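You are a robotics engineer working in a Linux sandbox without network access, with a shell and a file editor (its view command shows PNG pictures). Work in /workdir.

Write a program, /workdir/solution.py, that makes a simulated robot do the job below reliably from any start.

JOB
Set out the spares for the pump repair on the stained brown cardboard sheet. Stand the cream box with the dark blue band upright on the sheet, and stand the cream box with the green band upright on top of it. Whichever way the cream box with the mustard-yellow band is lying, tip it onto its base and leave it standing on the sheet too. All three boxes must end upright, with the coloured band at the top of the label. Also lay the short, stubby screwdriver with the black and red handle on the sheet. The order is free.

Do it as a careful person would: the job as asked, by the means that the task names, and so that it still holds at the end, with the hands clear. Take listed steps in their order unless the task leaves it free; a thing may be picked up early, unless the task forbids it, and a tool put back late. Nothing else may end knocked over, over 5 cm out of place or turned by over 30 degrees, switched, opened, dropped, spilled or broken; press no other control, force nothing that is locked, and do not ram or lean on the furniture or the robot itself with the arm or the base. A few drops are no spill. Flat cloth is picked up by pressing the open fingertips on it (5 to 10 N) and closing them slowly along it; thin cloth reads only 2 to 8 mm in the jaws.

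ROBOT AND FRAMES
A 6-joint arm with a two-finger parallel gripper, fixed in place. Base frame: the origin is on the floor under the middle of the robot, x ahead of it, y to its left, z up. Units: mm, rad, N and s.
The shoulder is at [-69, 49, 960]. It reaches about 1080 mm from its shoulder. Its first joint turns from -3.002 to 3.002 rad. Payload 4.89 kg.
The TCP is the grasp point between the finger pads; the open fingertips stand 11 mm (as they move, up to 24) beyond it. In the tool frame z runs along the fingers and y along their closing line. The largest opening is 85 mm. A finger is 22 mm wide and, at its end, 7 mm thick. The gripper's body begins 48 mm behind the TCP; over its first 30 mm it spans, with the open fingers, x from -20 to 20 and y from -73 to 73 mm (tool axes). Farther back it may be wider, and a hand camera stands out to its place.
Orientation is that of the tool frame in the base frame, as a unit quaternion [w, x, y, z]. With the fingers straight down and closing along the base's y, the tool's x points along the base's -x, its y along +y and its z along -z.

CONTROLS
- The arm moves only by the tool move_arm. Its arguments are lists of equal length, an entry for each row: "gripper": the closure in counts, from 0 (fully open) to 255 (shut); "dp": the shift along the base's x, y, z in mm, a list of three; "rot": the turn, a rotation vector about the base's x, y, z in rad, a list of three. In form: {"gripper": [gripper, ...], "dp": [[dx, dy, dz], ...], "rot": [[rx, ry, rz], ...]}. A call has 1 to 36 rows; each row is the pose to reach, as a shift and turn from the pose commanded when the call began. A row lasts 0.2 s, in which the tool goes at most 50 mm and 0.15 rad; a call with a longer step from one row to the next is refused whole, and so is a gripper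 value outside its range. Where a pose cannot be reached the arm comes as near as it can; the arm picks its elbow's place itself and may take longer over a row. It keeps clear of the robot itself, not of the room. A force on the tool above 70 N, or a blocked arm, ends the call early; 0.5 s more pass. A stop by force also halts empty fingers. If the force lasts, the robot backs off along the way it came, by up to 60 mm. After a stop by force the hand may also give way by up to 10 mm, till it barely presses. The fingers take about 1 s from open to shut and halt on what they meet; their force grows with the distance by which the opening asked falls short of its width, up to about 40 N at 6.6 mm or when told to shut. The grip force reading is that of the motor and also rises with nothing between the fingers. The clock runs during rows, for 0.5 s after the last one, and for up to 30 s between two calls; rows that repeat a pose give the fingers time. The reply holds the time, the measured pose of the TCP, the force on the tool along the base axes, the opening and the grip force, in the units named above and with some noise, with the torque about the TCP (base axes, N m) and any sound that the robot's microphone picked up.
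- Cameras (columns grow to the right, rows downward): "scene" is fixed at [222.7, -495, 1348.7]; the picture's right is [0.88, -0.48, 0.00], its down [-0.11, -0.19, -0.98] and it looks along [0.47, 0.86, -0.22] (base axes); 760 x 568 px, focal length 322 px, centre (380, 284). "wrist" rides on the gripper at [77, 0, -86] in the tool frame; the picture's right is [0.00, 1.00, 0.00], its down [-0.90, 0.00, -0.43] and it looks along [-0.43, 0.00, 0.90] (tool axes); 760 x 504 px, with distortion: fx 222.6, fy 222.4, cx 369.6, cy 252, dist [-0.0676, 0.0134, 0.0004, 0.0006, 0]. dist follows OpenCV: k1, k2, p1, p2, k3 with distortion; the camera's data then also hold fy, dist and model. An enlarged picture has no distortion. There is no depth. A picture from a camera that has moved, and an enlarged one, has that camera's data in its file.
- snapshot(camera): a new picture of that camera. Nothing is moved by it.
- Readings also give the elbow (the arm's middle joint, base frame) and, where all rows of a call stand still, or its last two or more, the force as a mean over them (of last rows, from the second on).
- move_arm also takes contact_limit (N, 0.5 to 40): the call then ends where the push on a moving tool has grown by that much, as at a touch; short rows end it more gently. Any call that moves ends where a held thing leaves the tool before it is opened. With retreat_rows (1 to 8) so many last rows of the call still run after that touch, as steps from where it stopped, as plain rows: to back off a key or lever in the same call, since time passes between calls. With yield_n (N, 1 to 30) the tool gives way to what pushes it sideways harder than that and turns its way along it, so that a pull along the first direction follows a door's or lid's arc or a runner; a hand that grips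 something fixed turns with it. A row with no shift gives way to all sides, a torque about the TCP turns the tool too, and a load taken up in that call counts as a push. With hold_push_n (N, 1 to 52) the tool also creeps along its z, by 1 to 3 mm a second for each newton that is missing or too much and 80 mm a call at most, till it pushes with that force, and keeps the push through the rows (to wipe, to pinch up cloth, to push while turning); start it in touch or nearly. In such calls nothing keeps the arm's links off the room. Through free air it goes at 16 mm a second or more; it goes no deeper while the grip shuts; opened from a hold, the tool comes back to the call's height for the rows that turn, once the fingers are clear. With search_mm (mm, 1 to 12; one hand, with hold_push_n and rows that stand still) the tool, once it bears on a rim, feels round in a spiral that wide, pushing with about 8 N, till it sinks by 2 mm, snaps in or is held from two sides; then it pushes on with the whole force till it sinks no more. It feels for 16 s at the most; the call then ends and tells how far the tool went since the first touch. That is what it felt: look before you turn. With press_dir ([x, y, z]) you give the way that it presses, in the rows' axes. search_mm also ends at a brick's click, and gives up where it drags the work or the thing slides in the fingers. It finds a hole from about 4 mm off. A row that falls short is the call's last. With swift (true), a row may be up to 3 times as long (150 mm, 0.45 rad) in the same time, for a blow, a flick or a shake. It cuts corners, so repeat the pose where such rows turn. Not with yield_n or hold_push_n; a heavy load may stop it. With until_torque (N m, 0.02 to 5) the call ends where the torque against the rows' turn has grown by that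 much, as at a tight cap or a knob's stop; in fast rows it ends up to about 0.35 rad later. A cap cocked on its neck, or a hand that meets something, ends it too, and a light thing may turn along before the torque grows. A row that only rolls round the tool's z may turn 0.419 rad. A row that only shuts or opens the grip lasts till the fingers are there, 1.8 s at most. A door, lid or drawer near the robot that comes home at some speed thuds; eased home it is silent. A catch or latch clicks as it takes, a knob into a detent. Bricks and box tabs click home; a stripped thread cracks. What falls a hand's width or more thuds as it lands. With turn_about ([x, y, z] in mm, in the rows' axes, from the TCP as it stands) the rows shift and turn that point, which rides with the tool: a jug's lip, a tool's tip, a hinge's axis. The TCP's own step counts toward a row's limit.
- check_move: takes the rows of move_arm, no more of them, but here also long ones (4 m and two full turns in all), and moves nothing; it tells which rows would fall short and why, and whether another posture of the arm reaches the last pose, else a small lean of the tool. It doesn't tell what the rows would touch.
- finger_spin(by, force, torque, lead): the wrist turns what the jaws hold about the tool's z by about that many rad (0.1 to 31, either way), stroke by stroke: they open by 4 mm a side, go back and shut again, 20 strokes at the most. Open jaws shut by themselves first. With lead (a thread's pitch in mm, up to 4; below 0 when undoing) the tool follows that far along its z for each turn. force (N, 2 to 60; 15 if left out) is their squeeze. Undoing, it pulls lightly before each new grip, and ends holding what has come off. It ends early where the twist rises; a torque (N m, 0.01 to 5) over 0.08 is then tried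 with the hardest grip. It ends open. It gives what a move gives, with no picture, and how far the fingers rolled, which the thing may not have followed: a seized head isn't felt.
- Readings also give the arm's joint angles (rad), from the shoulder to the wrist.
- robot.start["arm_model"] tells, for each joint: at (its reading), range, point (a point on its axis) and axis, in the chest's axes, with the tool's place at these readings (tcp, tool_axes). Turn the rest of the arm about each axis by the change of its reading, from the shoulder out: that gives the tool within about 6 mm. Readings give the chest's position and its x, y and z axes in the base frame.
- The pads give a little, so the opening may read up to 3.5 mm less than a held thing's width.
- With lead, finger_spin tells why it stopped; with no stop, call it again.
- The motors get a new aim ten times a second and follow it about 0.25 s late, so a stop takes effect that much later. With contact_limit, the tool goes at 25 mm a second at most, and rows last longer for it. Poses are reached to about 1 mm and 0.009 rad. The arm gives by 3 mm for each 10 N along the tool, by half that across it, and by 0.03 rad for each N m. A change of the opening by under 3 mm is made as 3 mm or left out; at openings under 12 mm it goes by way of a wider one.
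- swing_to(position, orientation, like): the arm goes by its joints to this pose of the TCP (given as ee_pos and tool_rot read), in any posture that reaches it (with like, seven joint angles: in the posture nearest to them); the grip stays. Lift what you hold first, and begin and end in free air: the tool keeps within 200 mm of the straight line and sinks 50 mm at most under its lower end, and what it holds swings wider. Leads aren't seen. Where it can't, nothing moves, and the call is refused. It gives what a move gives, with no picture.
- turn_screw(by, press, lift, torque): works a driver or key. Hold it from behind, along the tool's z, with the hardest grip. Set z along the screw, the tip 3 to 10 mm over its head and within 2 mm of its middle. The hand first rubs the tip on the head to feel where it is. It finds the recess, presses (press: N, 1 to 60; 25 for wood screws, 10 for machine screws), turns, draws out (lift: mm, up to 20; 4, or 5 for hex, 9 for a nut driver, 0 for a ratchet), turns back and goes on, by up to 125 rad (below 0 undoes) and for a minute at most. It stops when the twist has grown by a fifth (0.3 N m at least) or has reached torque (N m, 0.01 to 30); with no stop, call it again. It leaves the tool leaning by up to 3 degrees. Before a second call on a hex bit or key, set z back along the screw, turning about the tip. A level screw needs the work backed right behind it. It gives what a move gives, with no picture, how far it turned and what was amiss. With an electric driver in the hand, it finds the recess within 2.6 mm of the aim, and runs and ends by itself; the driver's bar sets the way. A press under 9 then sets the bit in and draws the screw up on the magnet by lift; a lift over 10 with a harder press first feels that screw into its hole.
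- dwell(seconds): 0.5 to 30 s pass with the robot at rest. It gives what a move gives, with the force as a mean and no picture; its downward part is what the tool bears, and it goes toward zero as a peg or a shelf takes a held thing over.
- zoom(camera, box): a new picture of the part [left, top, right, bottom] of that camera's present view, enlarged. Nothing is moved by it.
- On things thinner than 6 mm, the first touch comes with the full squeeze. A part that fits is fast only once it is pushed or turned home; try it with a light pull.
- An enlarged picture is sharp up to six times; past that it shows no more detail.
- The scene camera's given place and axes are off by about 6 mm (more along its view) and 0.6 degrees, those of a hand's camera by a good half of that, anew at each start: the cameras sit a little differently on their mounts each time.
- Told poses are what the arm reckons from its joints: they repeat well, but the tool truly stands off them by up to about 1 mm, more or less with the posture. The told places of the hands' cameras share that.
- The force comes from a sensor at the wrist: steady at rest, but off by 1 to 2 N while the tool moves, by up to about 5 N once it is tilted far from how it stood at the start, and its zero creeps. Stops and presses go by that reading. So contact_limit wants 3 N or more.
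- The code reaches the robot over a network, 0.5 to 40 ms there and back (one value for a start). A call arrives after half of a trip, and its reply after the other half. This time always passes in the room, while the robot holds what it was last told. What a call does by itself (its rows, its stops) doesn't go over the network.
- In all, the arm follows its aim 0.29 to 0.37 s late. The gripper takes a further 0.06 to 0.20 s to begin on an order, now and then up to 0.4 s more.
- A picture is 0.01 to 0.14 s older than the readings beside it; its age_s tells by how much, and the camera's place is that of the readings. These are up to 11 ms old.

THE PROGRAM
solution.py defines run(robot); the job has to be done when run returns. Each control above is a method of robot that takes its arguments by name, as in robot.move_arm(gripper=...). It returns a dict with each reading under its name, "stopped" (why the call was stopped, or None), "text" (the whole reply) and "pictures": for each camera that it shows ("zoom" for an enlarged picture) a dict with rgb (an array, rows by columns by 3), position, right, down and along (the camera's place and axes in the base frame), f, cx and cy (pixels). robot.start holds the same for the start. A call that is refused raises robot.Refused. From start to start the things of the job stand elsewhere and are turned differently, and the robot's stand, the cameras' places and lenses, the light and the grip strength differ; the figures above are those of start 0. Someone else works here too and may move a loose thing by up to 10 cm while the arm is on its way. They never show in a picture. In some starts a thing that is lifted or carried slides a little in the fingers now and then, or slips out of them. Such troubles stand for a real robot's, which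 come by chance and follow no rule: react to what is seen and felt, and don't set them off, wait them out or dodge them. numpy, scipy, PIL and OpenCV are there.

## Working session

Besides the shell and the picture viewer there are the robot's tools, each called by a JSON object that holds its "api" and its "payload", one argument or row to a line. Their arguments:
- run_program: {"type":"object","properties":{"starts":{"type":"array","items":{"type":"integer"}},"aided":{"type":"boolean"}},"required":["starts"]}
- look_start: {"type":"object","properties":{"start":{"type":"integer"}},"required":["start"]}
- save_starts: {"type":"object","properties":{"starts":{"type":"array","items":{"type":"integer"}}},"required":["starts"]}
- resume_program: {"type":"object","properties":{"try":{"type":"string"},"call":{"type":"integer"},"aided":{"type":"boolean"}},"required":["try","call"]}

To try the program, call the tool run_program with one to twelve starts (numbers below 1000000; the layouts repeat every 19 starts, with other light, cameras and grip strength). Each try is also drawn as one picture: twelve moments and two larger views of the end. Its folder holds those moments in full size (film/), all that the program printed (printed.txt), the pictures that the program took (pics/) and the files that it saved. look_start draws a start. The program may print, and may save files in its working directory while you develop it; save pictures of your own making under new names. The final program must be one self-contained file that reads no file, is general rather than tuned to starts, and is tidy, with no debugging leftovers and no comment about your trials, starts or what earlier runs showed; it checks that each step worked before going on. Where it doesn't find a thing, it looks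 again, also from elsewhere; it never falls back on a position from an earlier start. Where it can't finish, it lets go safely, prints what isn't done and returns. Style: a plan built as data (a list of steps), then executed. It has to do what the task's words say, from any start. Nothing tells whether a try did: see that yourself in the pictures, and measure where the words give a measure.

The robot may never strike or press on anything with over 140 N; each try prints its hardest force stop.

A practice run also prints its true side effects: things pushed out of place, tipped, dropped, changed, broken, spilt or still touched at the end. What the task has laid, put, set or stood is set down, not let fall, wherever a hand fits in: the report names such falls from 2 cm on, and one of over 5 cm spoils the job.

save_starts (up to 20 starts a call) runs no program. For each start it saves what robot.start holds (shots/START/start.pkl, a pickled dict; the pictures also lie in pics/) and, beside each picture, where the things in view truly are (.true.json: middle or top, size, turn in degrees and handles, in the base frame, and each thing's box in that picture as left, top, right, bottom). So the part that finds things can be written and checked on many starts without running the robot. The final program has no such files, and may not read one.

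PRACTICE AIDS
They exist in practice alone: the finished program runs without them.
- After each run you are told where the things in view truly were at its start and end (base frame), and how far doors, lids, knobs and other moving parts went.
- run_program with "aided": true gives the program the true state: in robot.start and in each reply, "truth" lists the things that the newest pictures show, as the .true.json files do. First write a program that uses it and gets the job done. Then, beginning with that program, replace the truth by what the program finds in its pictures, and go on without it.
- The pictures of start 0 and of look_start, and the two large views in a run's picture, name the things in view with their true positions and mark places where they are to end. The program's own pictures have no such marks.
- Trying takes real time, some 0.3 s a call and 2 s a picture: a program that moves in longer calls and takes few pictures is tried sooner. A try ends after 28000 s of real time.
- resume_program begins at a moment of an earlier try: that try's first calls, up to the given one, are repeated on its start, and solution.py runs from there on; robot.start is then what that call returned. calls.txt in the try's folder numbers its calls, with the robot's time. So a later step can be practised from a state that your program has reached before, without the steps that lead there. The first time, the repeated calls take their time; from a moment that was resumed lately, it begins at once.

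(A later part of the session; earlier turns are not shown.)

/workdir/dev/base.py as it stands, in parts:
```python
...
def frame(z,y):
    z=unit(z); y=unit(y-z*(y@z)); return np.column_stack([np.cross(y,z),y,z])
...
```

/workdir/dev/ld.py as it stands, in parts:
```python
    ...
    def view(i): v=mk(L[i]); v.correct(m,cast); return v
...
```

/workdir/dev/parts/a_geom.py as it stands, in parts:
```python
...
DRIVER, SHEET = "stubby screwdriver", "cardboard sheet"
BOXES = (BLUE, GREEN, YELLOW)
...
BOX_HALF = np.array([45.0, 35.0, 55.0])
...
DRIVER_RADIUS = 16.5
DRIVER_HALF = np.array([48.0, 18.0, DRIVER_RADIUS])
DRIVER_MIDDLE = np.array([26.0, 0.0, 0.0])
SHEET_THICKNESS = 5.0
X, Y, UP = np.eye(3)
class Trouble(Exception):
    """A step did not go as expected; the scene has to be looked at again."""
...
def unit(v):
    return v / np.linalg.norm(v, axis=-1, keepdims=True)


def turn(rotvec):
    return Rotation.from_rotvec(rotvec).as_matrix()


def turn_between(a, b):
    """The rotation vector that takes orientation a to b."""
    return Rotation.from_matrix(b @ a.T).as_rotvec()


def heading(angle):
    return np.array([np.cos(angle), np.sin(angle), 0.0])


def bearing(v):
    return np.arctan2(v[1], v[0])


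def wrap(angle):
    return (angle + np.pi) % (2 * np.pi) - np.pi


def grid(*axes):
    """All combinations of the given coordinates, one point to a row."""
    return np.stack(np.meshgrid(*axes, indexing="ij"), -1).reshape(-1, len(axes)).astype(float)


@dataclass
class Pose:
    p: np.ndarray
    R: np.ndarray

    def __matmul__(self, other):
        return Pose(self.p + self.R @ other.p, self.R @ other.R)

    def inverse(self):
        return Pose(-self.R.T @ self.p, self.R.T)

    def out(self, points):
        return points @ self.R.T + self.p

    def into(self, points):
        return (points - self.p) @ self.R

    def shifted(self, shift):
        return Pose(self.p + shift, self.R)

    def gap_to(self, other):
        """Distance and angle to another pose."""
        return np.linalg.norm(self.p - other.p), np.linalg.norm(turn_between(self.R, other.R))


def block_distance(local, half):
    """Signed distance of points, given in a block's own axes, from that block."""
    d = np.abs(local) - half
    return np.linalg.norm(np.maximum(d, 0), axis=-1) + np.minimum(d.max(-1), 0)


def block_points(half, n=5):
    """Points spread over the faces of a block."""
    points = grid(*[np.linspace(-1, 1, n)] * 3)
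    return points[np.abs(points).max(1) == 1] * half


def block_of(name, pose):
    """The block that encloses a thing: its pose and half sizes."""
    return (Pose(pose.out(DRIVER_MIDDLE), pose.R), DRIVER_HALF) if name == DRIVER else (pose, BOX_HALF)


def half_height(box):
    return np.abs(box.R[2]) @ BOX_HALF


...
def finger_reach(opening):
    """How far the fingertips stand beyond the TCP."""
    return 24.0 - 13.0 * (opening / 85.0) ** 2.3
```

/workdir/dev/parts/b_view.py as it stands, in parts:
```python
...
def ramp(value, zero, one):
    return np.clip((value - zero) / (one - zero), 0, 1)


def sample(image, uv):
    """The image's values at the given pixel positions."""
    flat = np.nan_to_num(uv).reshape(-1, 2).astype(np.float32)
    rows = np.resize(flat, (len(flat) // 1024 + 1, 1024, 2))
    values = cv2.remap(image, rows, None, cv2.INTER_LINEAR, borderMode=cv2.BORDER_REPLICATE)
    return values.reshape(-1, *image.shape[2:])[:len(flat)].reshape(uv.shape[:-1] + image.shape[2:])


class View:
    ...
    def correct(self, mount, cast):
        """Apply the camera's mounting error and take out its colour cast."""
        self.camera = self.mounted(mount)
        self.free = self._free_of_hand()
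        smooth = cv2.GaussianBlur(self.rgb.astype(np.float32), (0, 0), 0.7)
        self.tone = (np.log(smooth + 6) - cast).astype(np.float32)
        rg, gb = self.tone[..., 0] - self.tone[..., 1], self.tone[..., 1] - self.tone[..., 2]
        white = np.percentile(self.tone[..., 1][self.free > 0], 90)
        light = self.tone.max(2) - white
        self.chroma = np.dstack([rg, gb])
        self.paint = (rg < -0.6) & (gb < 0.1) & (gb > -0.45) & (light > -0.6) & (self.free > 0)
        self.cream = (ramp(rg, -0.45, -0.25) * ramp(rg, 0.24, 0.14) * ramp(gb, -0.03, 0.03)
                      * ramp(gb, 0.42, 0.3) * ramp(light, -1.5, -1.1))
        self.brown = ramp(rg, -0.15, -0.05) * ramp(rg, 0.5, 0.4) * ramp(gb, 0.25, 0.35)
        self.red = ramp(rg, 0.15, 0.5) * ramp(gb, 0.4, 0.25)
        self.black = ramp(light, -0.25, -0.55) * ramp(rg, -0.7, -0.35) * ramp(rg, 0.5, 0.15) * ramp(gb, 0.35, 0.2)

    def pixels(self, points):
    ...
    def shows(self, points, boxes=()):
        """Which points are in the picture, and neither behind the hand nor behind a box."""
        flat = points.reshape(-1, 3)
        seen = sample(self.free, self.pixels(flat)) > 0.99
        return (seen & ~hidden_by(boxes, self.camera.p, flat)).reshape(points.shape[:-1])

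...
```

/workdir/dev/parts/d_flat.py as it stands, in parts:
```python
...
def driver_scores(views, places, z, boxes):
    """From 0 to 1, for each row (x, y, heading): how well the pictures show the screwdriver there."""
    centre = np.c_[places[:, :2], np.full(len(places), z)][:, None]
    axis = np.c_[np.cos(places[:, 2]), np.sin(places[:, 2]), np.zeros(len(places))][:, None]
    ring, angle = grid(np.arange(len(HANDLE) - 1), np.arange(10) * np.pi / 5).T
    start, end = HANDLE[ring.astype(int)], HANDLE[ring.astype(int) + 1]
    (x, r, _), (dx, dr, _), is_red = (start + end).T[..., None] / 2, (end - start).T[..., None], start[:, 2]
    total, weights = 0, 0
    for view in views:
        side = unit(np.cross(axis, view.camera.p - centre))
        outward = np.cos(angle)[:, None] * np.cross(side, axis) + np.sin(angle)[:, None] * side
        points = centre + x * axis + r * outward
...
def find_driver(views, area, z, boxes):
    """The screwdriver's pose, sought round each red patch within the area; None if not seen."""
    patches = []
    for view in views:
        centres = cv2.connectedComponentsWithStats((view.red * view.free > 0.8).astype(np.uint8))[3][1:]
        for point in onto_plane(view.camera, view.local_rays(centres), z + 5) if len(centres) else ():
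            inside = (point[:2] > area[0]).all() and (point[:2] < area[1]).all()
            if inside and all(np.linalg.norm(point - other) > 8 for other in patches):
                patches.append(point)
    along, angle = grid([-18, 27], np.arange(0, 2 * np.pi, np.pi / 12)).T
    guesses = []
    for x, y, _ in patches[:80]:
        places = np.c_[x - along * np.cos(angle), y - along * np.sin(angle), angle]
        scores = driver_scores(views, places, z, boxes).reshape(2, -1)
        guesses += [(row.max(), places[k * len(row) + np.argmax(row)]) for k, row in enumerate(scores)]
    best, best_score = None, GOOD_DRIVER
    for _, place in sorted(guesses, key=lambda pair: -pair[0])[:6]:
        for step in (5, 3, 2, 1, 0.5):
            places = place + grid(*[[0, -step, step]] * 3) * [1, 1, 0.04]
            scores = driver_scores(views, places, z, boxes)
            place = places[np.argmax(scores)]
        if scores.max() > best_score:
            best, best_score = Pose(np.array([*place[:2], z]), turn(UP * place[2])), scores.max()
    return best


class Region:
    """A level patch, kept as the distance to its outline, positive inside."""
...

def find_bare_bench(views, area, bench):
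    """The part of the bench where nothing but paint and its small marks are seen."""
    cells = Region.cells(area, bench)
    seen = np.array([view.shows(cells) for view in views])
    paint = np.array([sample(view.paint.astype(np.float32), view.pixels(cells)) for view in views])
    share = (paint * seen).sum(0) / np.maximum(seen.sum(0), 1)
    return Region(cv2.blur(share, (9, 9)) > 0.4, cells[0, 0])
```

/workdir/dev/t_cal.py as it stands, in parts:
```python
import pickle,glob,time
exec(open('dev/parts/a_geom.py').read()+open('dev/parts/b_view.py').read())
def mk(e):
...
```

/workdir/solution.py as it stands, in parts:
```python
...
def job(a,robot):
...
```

```bash
cd /workdir; python - <<'E'
p='dev/parts/a_geom.py'; s=open(p).read()
a=s.index('def turn(rotvec):'); b=s.index('def wrap(angle):')
s=s[:a]+'''def turn(rotvec):
    return Rotation.from_rotvec(rotvec.reshape(-1, 3)).as_matrix().reshape(*rotvec.shape, 3)


def turn_between(a, b):
    """The rotation vector that takes orientation a to b."""
    change = b @ np.swapaxes(a, -1, -2)
    return Rotation.from_matrix(change.reshape(-1, 3, 3)).as_rotvec().reshape(change.shape[:-1])


def yawed(angle):
    return turn(np.multiply.outer(angle, UP))


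def heading(angle):
    return np.stack([np.cos(angle), np.sin(angle), np.zeros_like(angle)], -1)


def bearing(v):
    return np.arctan2(v[..., 1], v[..., 0])


def shortfall(value, wanted):
    return np.maximum(wanted - value, 0)


'''+s[b:]
a=s.index('@dataclass\nclass Pose:'); b=s.index('def block_distance')
s=s[:a]+'''@dataclass
class Pose:
    """A place and an orientation, or an array of them."""
    p: np.ndarray
    R: np.ndarray

    def __matmul__(self, other):
        return Pose(self.p + (self.R @ other.p[..., None])[..., 0], self.R @ other.R)

    def __getitem__(self, index):
        return Pose(self.p[index], self.R[index])

    def inverse(self):
        return Pose(-(self.p[..., None, :] @ self.R)[..., 0, :], np.swapaxes(self.R, -1, -2))

    def out(self, points):
        return points @ np.swapaxes(self.R, -1, -2) + (self.p if self.p.ndim == 1 else self.p[..., None, :])

    def into(self, points):
        return (points - self.p) @ self.R

    def shifted(self, shift):
        return Pose(self.p + shift, self.R)

    def backed(self, distance):
        """Drawn back along its own z."""
        return self.shifted(-distance * self.R[..., 2])

    def near(self, other, distance, angle):
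        return np.linalg.norm(self.p - other.p) < distance and np.linalg.norm(turn_between(self.R, other.R)) < angle


'''+s[b:]
s=s.replace('''def half_height(box):
    return np.abs(box.R[2]) @ BOX_HALF
''','''def half_height(box):
    return np.abs(box.R[..., 2, :]) @ BOX_HALF
''')
s=s.replace('''def block_of(name, pose):
    """The block that encloses a thing: its pose and half sizes."""
    return (Pose(pose.out(DRIVER_MIDDLE), pose.R), DRIVER_HALF) if name == DRIVER else (pose, BOX_HALF)
''','''def outside_of(name):
    """Points over the block that encloses a thing, in the thing's own axes."""
    return block_points(DRIVER_HALF, 3) + DRIVER_MIDDLE if name == DRIVER else block_points(BOX_HALF, 4)


def distance_from(name, pose, points):
    local = pose.into(points)
    return block_distance(local - DRIVER_MIDDLE, DRIVER_HALF) if name == DRIVER else block_distance(local, BOX_HALF)
''')
s=s.replace("def block_points(half, n=5):","def block_points(half, n):")
open(p,'w').write(s)

p='dev/parts/b_view.py'; s=open(p).read()
s=s.replace("self.red = ramp(rg, 0.15, 0.5) * ramp(gb, 0.4, 0.25)","self.red = ramp(rg, 0.15, 0.5) * ramp(gb, 0.4, 0.25) * self.free")
s=s.replace("        self.black = ramp(light, -0.25, -0.55) * ramp(rg, -0.7, -0.35) * ramp(rg, 0.5, 0.15) * ramp(gb, 0.35, 0.2)",
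"""        self.black = (ramp(light, -0.25, -0.55) * ramp(rg, -0.7, -0.35) * ramp(rg, 0.5, 0.15)
                      * ramp(gb, 0.35, 0.2) * self.free)""")
s=s.replace("""        self.paint = (rg < -0.6) & (gb < 0.1) & (gb > -0.45) & (light > -0.6) & (self.free > 0)
""","""        self.teal = ramp(rg, -0.25, -0.45) * ramp(gb, 0.2, 0.1) * ramp(gb, -0.55, -0.45)
        self.paint = (self.teal > 0.9) & (rg < -0.6) & (light > -0.6) & (self.free > 0)
""")
open(p,'w').write(s)

p='dev/parts/d_flat.py'; s=open(p).read()
s=s.replace("view.red * view.free > 0.8","view.red > 0.8")
s=s.replace("np.c_[np.cos(places[:, 2]), np.sin(places[:, 2]), np.zeros(len(places))][:, None]","heading(places[:, 2:])")
a=s.index('def find_bare_bench')
s=s[:a]+'''def find_clutter(views, area, bench, sheet, things):
    """The parts of the bench that are covered by other things than those of the job."""
    cells = Region.cells(area, bench)
    boxes = [things[name] for name in BOXES if name in things]
    seen = np.array([view.shows(cells, boxes) for view in views])
    bare = (np.array([sample(view.teal, view.pixels(cells)) for view in views]) * seen).max(0) > 0.5
    top = np.zeros(bare.shape, np.uint8)
    cv2.fillConvexPoly(top, cv2.convexHull(cv2.findNonZero(ndimage.binary_erosion(bare, iterations=6).view(np.uint8))), 1)
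    covered = (top > 0) & seen.any(0) & ~bare & (sheet.depth(cells) < -8)
    for name, pose in things.items():
        covered &= distance_from(name, pose, cells) > 12
    return Region(covered, cells[0, 0])


'''
open(p,'w').write(s)
E
cat > dev/parts/e_arm.py <<'E'
# ------------------------------------------------------------------------------------ the arm

UPPER_ARM, FOREARM, WRIST_LINK, HAND_LENGTH, TOOL_OFFSET, FOREARM_OFFSET = 425, 392, 100, 242, 134, 7
JOINT_RANGES = np.array([(-2.9, 2.9), (-1.55, 1.85), (-1.0, 2.6), (-1.05, 4.65), (0.35, 2.8), (-2.95, 2.95)])
HAND_DOWN = turn(Y * np.pi)
CAMERA_PLACE = np.array([77.0, 0.0, -86.0])
FULLY_OPEN = 85.3
ROWS_PER_CALL = 36


def hand_spheres(opening):
    """Spheres (x, y, z, radius) in the tool frame that cover the fingers, the body and the camera."""
    side, tip = opening / 2, finger_reach(opening)
    finger = np.vstack([grid([-7, 7], [side + 4], [tip - 4, tip - 20], [4]),
                        [(0, side + 10, tip - 42, 14), (0, side + 8, -66, 22)]])
    return np.vstack([finger, finger * [1, -1, 1, 1], grid([0], [0], [-118, -165, -210], [45]),
                      [(0, 0, -72, 24), (-50, 0, -88, 24), (83, 0, -98, 26)]])


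class Arm:
    """The robot's arm and gripper: what they can reach, and moving them."""

    def __init__(self, robot):
        self.robot = robot
        self.root = np.array(robot.start["chest position"]) + robot.start["arm_model"]["point"][0]
        self.asked = FULLY_OPEN
        self._read(robot.start)

    def _read(self, reply):
        w, x, y, z = reply["tool_rot"]
        self.hand = Pose(np.array(reply["ee_pos"], float), Rotation.from_quat([x, y, z, w]).as_matrix())
        self.opening, self.squeeze = reply["grip_width"], reply["grasp_force"]

    def posture(self, hand):
        """For hand poses: the joint angles, the room left to the limits of reach (in mm, negative
        beyond them), and spheres that cover the wrist and forearm, as centres and radii."""
        x, y, z = np.moveaxis(hand.R, -1, 0)
        wrist = hand.p - HAND_LENGTH * z - self.root
        radius = np.maximum(np.hypot(wrist[..., 0], wrist[..., 1]), TOOL_OFFSET + 1)
        swing = bearing(wrist) - np.arcsin(TOOL_OFFSET / radius)
        ahead, across = heading(swing), heading(swing + np.pi / 2)
        link = unit(np.cross(z, across) + 1e-9)
        end = wrist - WRIST_LINK * link
        out, height = (end * ahead).sum(-1), end[..., 2]
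        span = np.hypot(out, height)
        elbow = np.arccos(np.clip((span ** 2 - UPPER_ARM ** 2 - FOREARM ** 2) / (2 * UPPER_ARM * FOREARM), -1, 1))
        shoulder = np.arctan2(out, height) - np.arctan2(FOREARM * np.sin(elbow), UPPER_ARM + FOREARM * np.cos(elbow))
        joints = np.stack([swing, shoulder, elbow,
                           shoulder + elbow + np.arctan2(link[..., 2], (link * ahead).sum(-1)),
                           np.arccos(np.clip((z * across).sum(-1), -1, 1)),
                           np.arctan2((y * link).sum(-1), -(x * link).sum(-1))], -1)
        room = 200 * np.minimum(joints - JOINT_RANGES[:, 0], JOINT_RANGES[:, 1] - joints).min(-1)
        room = np.minimum(room, np.minimum(UPPER_ARM + FOREARM - 6 - span, radius - 260))
        near = UPPER_ARM * (np.sin(shoulder)[..., None] * ahead + np.cos(shoulder)[..., None] * UP)
        far = end + (FOREARM_OFFSET - TOOL_OFFSET) * across
        centres = [wrist, end, (end + far) / 2] + [far + share * (near - far) for share in (0, 0.2, 0.4, 0.6, 0.8)]
        return joints, room, np.stack(centres, -2) + self.root, np.full(len(centres), 50.0)

    def send(self, poses, **options):
        """Pass through the poses, a row each. Tells whether a touch ended the move early."""
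        counts = int(np.clip(round(255 * (1 - self.asked / FULLY_OPEN)), 0, 255))
        while len(poses.p):
            turns = turn_between(self.hand.R, poses.R[:ROWS_PER_CALL])
            rows = int(np.argmax(np.r_[np.linalg.norm(turns, axis=1) > 2.5, True]))
            try:
                reply = self.robot.move_arm(gripper=[counts] * rows, dp=(poses.p[:rows] - self.hand.p).tolist(),
                                            rot=turns[:rows].tolist(), **options)
            except self.robot.Refused as refusal:
                raise Trouble(f"a move was refused: {refusal}") from None
            self._read(reply)
            if reply["stopped"] and "as was asked" in reply["stopped"]:
                return True
            if reply["stopped"] or not self.hand.near(poses[rows - 1], 12, 0.1):
                raise Trouble(f"the arm stopped short: {reply['stopped'] or 'out of reach'}")
            poses = poses[rows:]
        return False

    def straight(self, goal, step=15, **options):
        shift, twist = goal.p - self.hand.p, turn_between(self.hand.R, goal.R)
        rows = int(max(np.linalg.norm(shift) / step, np.linalg.norm(twist) / 0.08)) + 1
        share = np.arange(1, rows + 1)[:, None] / rows
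        return self.send(Pose(self.hand.p + share * shift, turn(share * twist) @ self.hand.R), **options)

    def set_opening(self, opening):
        self.asked = opening
        self.send(self.hand[None][[0, 0, 0]])


E
cat > dev/parts/f_plan.py <<'E'
# ----------------------------------------------------------------------------------- planning

HOVER = 38.0        # height at which things are carried, and held over their place
BACK_OFF = 75.0     # how far behind a grip the open hand starts and ends
FOOTPRINT = {name: outside_of(name) for name in (*BOXES, DRIVER)}


class Scene:
    """What is known of the bench and the things on it."""

    def __init__(self, bench):
        self.bench = bench
        self.sheet = None
        self.clutter = None
        self.things = {}

    def boxes(self, but=None):
        return [pose for name, pose in self.things.items() if name in BOXES and name != but]

    def surface(self, points):
        on_sheet = self.sheet.depth(points) > 0 if self.sheet else np.zeros(points.shape[:-1])
        return self.bench + SHEET_THICKNESS * on_sheet

    def ground(self, points):
        """The surface with the clutter on it, which is taken to be about as high as it is wide."""
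        if not self.clutter:
            return self.surface(points) + 120
        return self.surface(points) + np.clip(2.5 * self.clutter.depth(points), 0, 120)

    def clearance(self, centres, radii, but=None):
        """How far sets of spheres stay from the things, and how far above the ground."""
        gaps = [distance_from(name, pose, centres) for name, pose in self.things.items() if name != but]
        gap = np.min(gaps, 0) if gaps else np.full(centres.shape[:-1], 500.0)
        return (gap - radii).min(-1), (centres[..., 2] - radii - self.ground(centres)).min(-1)

    def margin_on_sheet(self, name, pose):
        return self.sheet.depth(pose.out(FOOTPRINT[name])).min(-1)


@dataclass
class Load:
    """A thing in the hand, with its pose in the tool frame."""
    name: str
    held: Pose


def room_for(arm, scene, hand, opening, but=None, load=None):
    """For hand poses: joint angles, and the room to the limits of reach, to things and to the ground."""
    joints, reach, centres, radii = arm.posture(hand)
    spheres = hand_spheres(opening)
    if load:
        points = load.held.out(FOOTPRINT[load.name])
        spheres = np.vstack([spheres, np.c_[points, np.zeros(len(points))]])
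    centres = np.concatenate([centres, hand.out(spheres[:, :3])], -2)
    return joints, reach, *scene.clearance(centres, np.r_[radii, spheres[:, 3]], load.name if load else but)


def lean_and_yaw(R):
    """A hand's orientation as a lean away from straight down, after a turn about the vertical."""
    axis = np.cross(R[:, 2], UP)
    lean = unit(axis + 1e-12) * np.arctan2(np.linalg.norm(axis), -R[2, 2])
    return lean, bearing((turn(-lean) @ R @ HAND_DOWN.T)[:, 0])


class Route:
    """A path in three legs to a pose of the hand, clear of everything and low if a thing is held."""

    def __init__(self, arm, scene, goal, load=None):
        self.arm, self.scene, self.load = arm, scene, load
        self.ends = np.array([arm.hand.p, goal.p])
        (lean_a, yaw_a), (lean_b, yaw_b) = lean_and_yaw(arm.hand.R), lean_and_yaw(goal.R)
        change = arm.posture(goal)[0] - arm.posture(arm.hand)[0]
        within_range = change[0] - change[5]
        self.leans, self.yaws = (lean_a, lean_b - lean_a), (yaw_a, within_range + wrap(yaw_b - yaw_a - within_range))
        self.length = np.linalg.norm(goal.p - arm.hand.p) + 100 * (abs(self.yaws[1]) + np.linalg.norm(self.leans[1]))
        for effort in (120, 500):
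            self.bends = self._search(effort)
            _, reach, gap, height = room_for(arm, scene, self._poses(self.bends, np.linspace(0, 3, 120)), arm.opening,
                                             load=load)
            if all(room.min() >= min(least, room[0] - 2, room[-1] - 2) for room, least in
                   ((reach, 0), (gap, 8), (height, 5))):
                return
        raise Trouble("there is no clear way for the arm")

    def _poses(self, bends, along):
        """Poses at the given places (0 to 3) along routes. A route's two bends each hold a shift
        from the straight line, and how far the lean and the turn are ahead of an even pace."""
        share = along[:, None] / 3
        offset = shortfall(np.abs(along[:, None] - [1, 2]), 1) @ bends
        lean, yaw = np.moveaxis(np.clip(share + offset[..., 3:] / 300, 0, 1), -1, 0)
        return Pose(self.ends[0] + share * (self.ends[1] - self.ends[0]) + offset[..., :3],
                    turn(self.leans[0] + lean[..., None] * self.leans[1])
                    @ yawed(self.yaws[0] + yaw * self.yaws[1]) @ HAND_DOWN)

    @staticmethod
    def _steps(poses, turn_weight):
        turned = np.linalg.norm(np.diff(poses.R, axis=-3), axis=(-2, -1)) / np.sqrt(2)
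        return np.linalg.norm(np.diff(poses.p, axis=-2), axis=-1), turn_weight * turned

    def _cost(self, bends):
        poses = self._poses(bends, np.linspace(0, 3, 28))
        _, reach, gap, height = room_for(self.arm, self.scene, poses, self.arm.opening, load=self.load)
        keep_gap, keep_height = (HOVER, HOVER) if self.load else (70, 130)
        rate = (1 + (shortfall(gap, keep_gap) * 6 / keep_gap) ** 2 + (shortfall(height, keep_height) * 4 / keep_height) ** 2
                + sum(shortfall(room, least) ** 2 for room, least in ((reach, 8), (gap, 12), (height, 12))))
        if self.load:
            rate += shortfall(HOVER + 5, height) / 50
        return ((rate[:, 1:] + rate[:, :-1]) * np.hypot(*self._steps(poses, 100))).sum(1)

    def _search(self, count):
        """The cheapest bends, by drawing ever closer round the best so far."""
        random = np.random.default_rng(count)
        best = np.zeros((1, 2, 5))
        mean, spread = best[0] + [0, 0, 0.15 * self.length, 0, 0], np.full((2, 5), min(0.3 * self.length + 10, 130))
        for _ in range(14):
            drawn = np.vstack([best, mean + spread * random.standard_normal((count, 2, 5))])
            best = drawn[np.argsort(self._cost(drawn))[:count // 8]]
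            mean, spread = best.mean(0), 0.75 * best.std(0) + 0.3 * spread
        return best[0]

    def rows(self, step, short_by=0.0):
        """Poses to send, with an eased start and stop; they may end short of the goal."""
        along = np.linspace(0, 3, 241)
        poses = self._poses(self.bends, along)
        gone = np.r_[0, np.cumsum(np.maximum(*self._steps(poses, step / 0.11)))]
        total = gone[np.argmax(np.linalg.norm(poses.p - poses.p[-1], axis=1) <= short_by) if short_by else -1]
        count = int(total / step) + 4
        pace = np.minimum(np.minimum(np.arange(count) + 1, count - np.arange(count)), 3)
        return self._poses(self.bends, np.interp(total * np.cumsum(pace) / pace.sum(), gone, along))


def viewpoint(arm, scene, aim, azimuth, elevation, distance):
    """A hand pose within reach whose camera looks at a point as nearly as asked."""
    options = grid(np.linspace(-1.2, 1.2, 13), np.arange(0.7, 1.6, 0.08), [0.7, 0.85, 1, 1.15], [0, np.pi])
    swing, dip, scale, roll = options.T
    R = yawed(azimuth + swing) @ turn(np.outer(dip - np.pi / 2, Y)) @ HAND_DOWN @ yawed(roll)
    hands = Pose(aim - (distance * scale)[:, None] * R[..., 2] - R @ CAMERA_PLACE, R)
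    _, reach, gap, height = room_for(arm, scene, hands, FULLY_OPEN)
    cost = (swing * np.cos(dip)) ** 2 + 0.1 * swing ** 2 + (dip - elevation) ** 2 + (scale - 1) ** 2 + 0.05 * roll
    return hands[np.argmin(cost + (shortfall(reach, 20) + shortfall(gap, 80) + shortfall(height, 100)) / 20)]


def box_grips():
    """Hand poses in a box's axes: across its thickness, from every side."""
    angle, roll = grid(np.arange(24) * np.pi / 12, [0, np.pi]).T
    R = turn(np.outer(angle, Y)) @ HAND_DOWN @ yawed(roll)
    return Pose(np.zeros((len(R), 3)), R).backed((np.abs(R[..., 2]) @ BOX_HALF - 33)[:, None])


def driver_grips():
    """Hand poses in the screwdriver's axes: across the handle, with the tips just off the ground."""
    pitch, roll, flip = grid(np.linspace(-0.9, 0.9, 13), np.linspace(-0.36, 0.36, 9), [0, np.pi]).T
    R = turn(np.outer(roll, X)) @ turn(np.outer(pitch, Y)) @ HAND_DOWN @ yawed(flip)
    tips = np.abs(R[:, 2]) @ [11, GRIPS[DRIVER].open / 2 + 6, finger_reach(2 * DRIVER_RADIUS)]
    return Pose(np.zeros((len(R), 3)), R).backed(((tips + 2.5 - DRIVER_RADIUS) / -R[:, 2, 2])[:, None])


@dataclass
class Grip:
    """The openings for taking a thing: on the way in, asked when holding, and the least that holds."""
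    open: float
    shut: float
    least: float


GRIPS = {DRIVER: Grip(54, 27, 30), **dict.fromkeys(BOXES, Grip(FULLY_OPEN, 66, 66.5))}


def choose_grip(arm, scene, name, goals, goal_costs, failed):
    """The best grip for taking a thing to one of the goals, and that goal; None if there is none."""
    def costs(hands):
        total = 25 * np.arccos(np.clip(-hands.R[..., 2, 2], -1, 1)) ** 2
        for poses in (hands.backed(BACK_OFF), hands.shifted(UP * HOVER), hands):
            joints, reach, gap, height = room_for(arm, scene, poses, GRIPS[name].open, but=name)
            total = total + shortfall(reach, 12) / 3 + (shortfall(gap, 22) / 4) ** 2 + shortfall(height, 2) / 2
            total = total + 1000 * ((reach < 0) | (gap < 2)) + 10 * shortfall(2.5, np.abs(joints[..., 5]))
        return total + 1000 * (hands.R[..., 2, 2] > -0.45), joints[..., 5]

    grips = driver_grips() if name == DRIVER else box_grips()
    taking, roll = costs(scene.things[name] @ grips)
    taking += 0.5 * np.abs(roll - arm.posture(arm.hand)[0][5])
    for grip in failed:
        taking += 12 * (np.linalg.norm(turn_between(grip.R, grips.R), axis=1) < 0.25)
    best = [k for k in np.argsort(taking)[:16] if taking[k] < 1000]
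    if not best or not len(goal_costs):
        return None
    leaving, end_roll = costs(goals[:, None] @ grips[best])
    total = taking[best] + leaving + np.abs(end_roll - roll[best]) + goal_costs[:, None]
    goal, grip = np.unravel_index(np.argmin(total), total.shape)
    return (grips[best[grip]], goals[goal]) if total[goal, grip] < 1000 else None


def free_places(scene, name, points, resting, costs):
    """Of the places over the given points, the best ones for a thing, with their costs."""
    yaws = np.arange(24) * np.pi / 12
    R = np.tile(yawed(yaws) @ resting, (len(points), 1, 1))
    places = Pose(np.repeat(points, len(yaws), 0), R)
    places.p[:, 2] = scene.surface(places.p) + (DRIVER_RADIUS if name == DRIVER else half_height(places))
    gap, height = scene.clearance(places.out(FOOTPRINT[name]), 0, but=name)
    cost = costs(places) + (shortfall(gap, 32) / 5) ** 2 + shortfall(height, 0) / 2 + 1000 * (gap < 8)
    best = np.argsort(cost)[:400]
    return places[best], cost[best]


def places_on_sheet(scene, name, root):
    """The sheet is filled from its far end, so that nothing is carried over what is set out;
    labels face the robot."""
    points = scene.sheet.points(DRIVER_RADIUS, stride=3)
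    middle = points.mean(0)
    away = [pose.p for other, pose in scene.things.items() if scene.margin_on_sheet(other, pose) < 0]
    onward = unit((middle - np.mean(away or [root], 0)) * [1, 1, 0])

    def costs(places):
        margin = scene.margin_on_sheet(name, places)
        askew = 0 if name == DRIVER else wrap(bearing(places.R[..., 1]) - bearing(middle - root))
        return (shortfall(margin, 24) / 3) ** 2 + 1000 * (margin < 4) + 6 * askew ** 2 - (places.p - middle) @ onward / 25

    return free_places(scene, name, points, np.eye(3), costs)


def places_nearby(scene, name, resting):
    """Places to put a box aside, wholly on the bench or wholly on the sheet."""
    here = scene.things[name].p
    points = here + grid(*[np.arange(-200, 201, 20)] * 2, [0])

    def costs(places):
        depth = scene.sheet.depth(places.out(FOOTPRINT[name]))
        return (np.linalg.norm((places.p - here)[:, :2], axis=1) / 30 + 30 * (np.abs(np.sign(depth).mean(1)) < 1)
                + 1000 * (scene.top.depth(places.p) < 70))

    return free_places(scene, name, points, resting, costs)


E
```

```text
(no output)
```

```bash
cd /workdir; for s in 1 2 3 4 5 6 7 8; do grep -h ASKED runs/005_start$s/printed.txt; grep -o "w [0-9.]* [0-9.]*" runs/005_start$s/printed.txt | uniq | awk '$2<80{printf "%s/%s ",$2,$3}'; echo; done; grep -h "left the tool" runs/005*/printed.txt | cut -c1-400
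```

```text
ASKED 62
65.5/15.9 65.5/15.3 65.5/15.5 65.5/15.3 66.7/11.2 65.5/15.1 65.5/15.4 65.5/15.3 65.5/15.4 66.5/20.0 66.5/19.9 66.5/18.7 66.0/16.5 66.0/16.8 66.0/16.7 66.0/16.3 58.3/0.0 58.3/0.2 58.3/0.0 58.3/0.1 35.5/27.1 35.5/27.3 35.5/27.5 35.5/27.3 35.5/27.4 26.4/0.1 26.4/1.0 58.3/0.0 66.5/20.6 66.5/20.9 66.5/20.7 66.5/20.3 66.5/17.6 66.5/17.4 66.5/17.1 66.5/16.8 66.5/17.2 66.5/17.6 
ASKED 62
1/ 66.0/14.6 66.0/14.5 66.0/14.4 66.0/14.9 66.0/13.8 66.0/14.4 66.0/14.1 66.0/13.9 66.0/13.8 68.5/23.2 68.5/22.3 68.5/22.0 67.3/15.7 67.3/15.6 67.3/15.0 67.3/15.1 67.3/14.7 58.3/0.0 58.3/0.1 35.6/20.0 35.6/20.3 35.6/20.5 35.6/20.8 35.6/19.9 35.6/19.8 35.6/20.4 35.6/20.6 35.6/20.7 57.7/0.0 57.7/0.2 67.9/22.8 67.9/23.3 67.9/19.7 67.6/22.3 67.6/22.4 67.6/21.6 67.6/22.2 67.6/22.5 67.6/22.3 
ASKED 62
68.4/14.1 68.4/13.8 69.1/12.3 68.4/14.1 68.4/13.9 68.4/14.0 68.4/14.4 68.4/13.7 68.4/13.3 68.4/14.6 68.9/20.9 68.4/20.3 68.4/13.7 68.4/13.8 68.4/14.0 68.4/13.6 68.4/13.3 58.1/0.0 58.1/0.1 58.1/0.0 58.1/0.1 35.3/19.9 35.3/20.2 31.2/1.1 30.0/7.8 30.0/7.9 30.0/7.8 30.0/7.7 29.5/7.5 29.5/7.6 58.1/0.1 12/ 64.1/4.1 62.4/0.0 62.4/0.1 3/ 62.4/0.2 62.4/0.1 1/ 62.4/0.1 5/ 62.4/0.0 
ASKED 62
68.0/17.4 68.0/17.3 68.0/18.3 68.0/17.4 68.0/17.2 68.0/17.1 68.0/17.5 68.0/17.7 68.0/17.8 68.0/17.4 71.2/24.3 71.2/24.7 67.6/21.5 67.6/20.7 67.6/21.4 67.6/21.5 67.6/21.8 67.6/21.0 58.0/0.1 36.0/25.9 36.0/25.5 36.0/25.7 36.0/25.1 36.0/25.6 36.0/25.5 36.0/25.3 36.0/24.7 36.0/25.5 58.0/0.1 58.0/0.0 67.2/17.2 67.2/17.1 67.2/16.7 67.2/16.9 67.2/17.6 67.2/17.5 67.2/17.3 67.2/16.9 67.2/17.6 67.2/17.1 
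ASKED 0
50.8/36.9 46.4/35.1 42.8/35.9 42.8/36.4 42.8/35.8 42.8/36.2 42.8/35.9 42.8/36.2 64.8/35.9 62.7/36.0 51.2/34.6 46.4/37.7 44.0/34.8 44.0/35.1 44.0/35.6 44.0/35.2 44.0/35.8 58.5/0.1 58.5/0.0 58.5/0.1 58.5/0.0 35.5/35.6 35.5/35.8 35.5/35.6 35.2/43.0 35.2/42.4 35.2/42.5 34.0/37.7 58.0/0.0 59.7/38.3 59.2/36.2 59.2/35.2 59.2/35.1 59.2/34.9 59.2/35.2 59.2/35.3 59.2/35.1 59.2/35.4 
ASKED 64
65.9/13.2 65.9/12.4 65.9/11.9 65.9/12.6 65.9/12.5 65.9/12.0 65.9/11.7 65.9/12.4 65.7/11.8 65.7/12.4 65.7/10.7 65.7/10.5 65.7/10.4 65.7/10.5 65.7/11.2 65.7/10.4 58.0/0.0 35.6/33.3 35.6/33.0 35.6/33.2 35.6/33.6 35.6/33.5 35.6/33.4 35.6/33.6 35.6/33.8 35.6/32.9 57.3/0.0 66.8/17.4 66.8/17.3 66.4/17.3 66.4/16.7 66.4/17.1 66.4/17.0 66.4/16.8 66.4/17.1 
ASKED 60
67.3/16.6 66.9/16.3 66.9/16.7 66.9/16.2 66.9/16.3 66.9/16.2 66.9/16.5 66.9/16.6 66.9/16.8 68.8/17.4 68.4/16.4 68.8/16.5 67.3/16.8 67.3/16.6 67.3/16.7 67.3/16.6 67.3/17.6 67.3/16.8 58.5/0.0 58.5/0.4 35.3/20.6 35.3/19.5 35.3/19.6 35.3/19.3 35.3/19.2 35.3/19.7 35.3/19.6 35.3/19.4 35.3/19.6 58.5/0.1 58.5/0.0 68.4/19.4 68.4/18.9 68.4/19.0 68.4/18.5 68.4/19.1 68.4/18.8 68.4/19.5 68.4/19.4 68.4/19.1 
ASKED 62
64.7/15.0 64.7/14.7 64.7/14.5 64.7/14.7 64.7/14.8 64.7/14.2 64.7/15.4 64.7/14.5 64.7/19.6 64.7/19.3 64.7/18.4 64.7/18.5 64.7/18.4 64.7/18.5 64.7/18.1 64.7/18.6 64.7/18.3 58.0/0.1 58.0/0.2 58.0/0.0 58.0/0.2 35.2/36.4 35.2/36.8 35.2/36.4 35.2/36.8 35.2/36.9 35.2/35.9 35.2/36.7 58.0/0.1 58.0/0.2 65.3/21.8 65.3/21.5 65.3/21.3 65.3/21.6 65.3/21.2 65.3/21.5 65.3/22.1 65.3/22.4 65.3/21.9 
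go [ 437.  215. 1000.] | 81.7 [551.5, 311.4, 999.9] F [0.0, 0.8, 0.1]  M [-0.1, 0.01, 0.0] w 26.4 0.1 q [0.333, 0.23, 0.0, 1.682, 1.913, 1.571, 0.37] stopped in row 5: the held thing left the tool; the commanded pose is now the measured one ['heard: thud', 'stopped in row 5: the held thing left the tool; the commanded pose is now the measured one']
go [403. 659. 905.] | 112.8 [402.7, 658.4, 903.9] F [0.3, 0.3, -0.8]  M [-0.05, 0.03, -0.02] w 62.4 0.0 q [0.911, 0.679, 0.0, 1.269, 1.943, 1.578, -2.712] stopped in row 2: the held thing left the tool; the commanded pose is now the measured one ['stopped in row 2: the held thing left the tool; the commanded pose is now the measured one']
```

```bash
cd /workdir; wc -l dev/parts/*; grep -n "def find_clutter" -A 16 dev/parts/d_flat.py; grep -n "GRIPS = " dev/parts/f_plan.py; grep -n "def __init__" -A 14 dev/parts/b_view.py | head -30
```

```text
  160 dev/parts/a_geom.py
  139 dev/parts/b_view.py
  231 dev/parts/c_boxes.py
  158 dev/parts/d_flat.py
   88 dev/parts/e_arm.py
  233 dev/parts/f_plan.py
 1009 total
145:def find_clutter(views, area, bench, sheet, things):
146-    """The parts of the bench that are covered by other things than those of the job."""
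147-    cells = Region.cells(area, bench)
148-    boxes = [things[name] for name in BOXES if name in things]
149-    seen = np.array([view.shows(cells, boxes) for view in views])
150-    bare = (np.array([sample(view.teal, view.pixels(cells)) for view in views]) * seen).max(0) > 0.5
151-    top = np.zeros(bare.shape, np.uint8)
152-    cv2.fillConvexPoly(top, cv2.convexHull(cv2.findNonZero(ndimage.binary_erosion(bare, iterations=6).view(np.uint8))), 1)
153-    covered = (top > 0) & seen.any(0) & ~bare & (sheet.depth(cells) < -8)
154-    for name, pose in things.items():
155-        covered &= distance_from(name, pose, cells) > 12
156-    return Region(covered, cells[0, 0])
157-
158-
166:GRIPS = {DRIVER: Grip(54, 27, 30), **dict.fromkeys(BOXES, Grip(FULLY_OPEN, 66, 66.5))}
18:    def __init__(self, picture, hand, opening):
19-        self.rgb = np.asarray(picture["rgb"])
20-        axes = np.column_stack([picture[k] for k in ("right", "down", "along")])
21-        self.told = Pose(np.array(picture["position"], float), Rotation.from_matrix(axes).as_matrix())
22-        self.camera = self.told
23-        self.hand = hand
24-        self.focal = np.array([picture["f"], picture.get("fy", picture["f"])], float)
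25-        self.centre = np.array([picture["cx"], picture["cy"]], float) - 0.5
26-        self.dist = np.array(picture.get("dist", np.zeros(5)), float)
27-        self.opening = opening
28-        self.correct(np.zeros(6), np.zeros(3))
29-
30-    def mounted(self, mount):
31-        return self.told @ Pose(mount[:3], turn(mount[3:]))
32-
```

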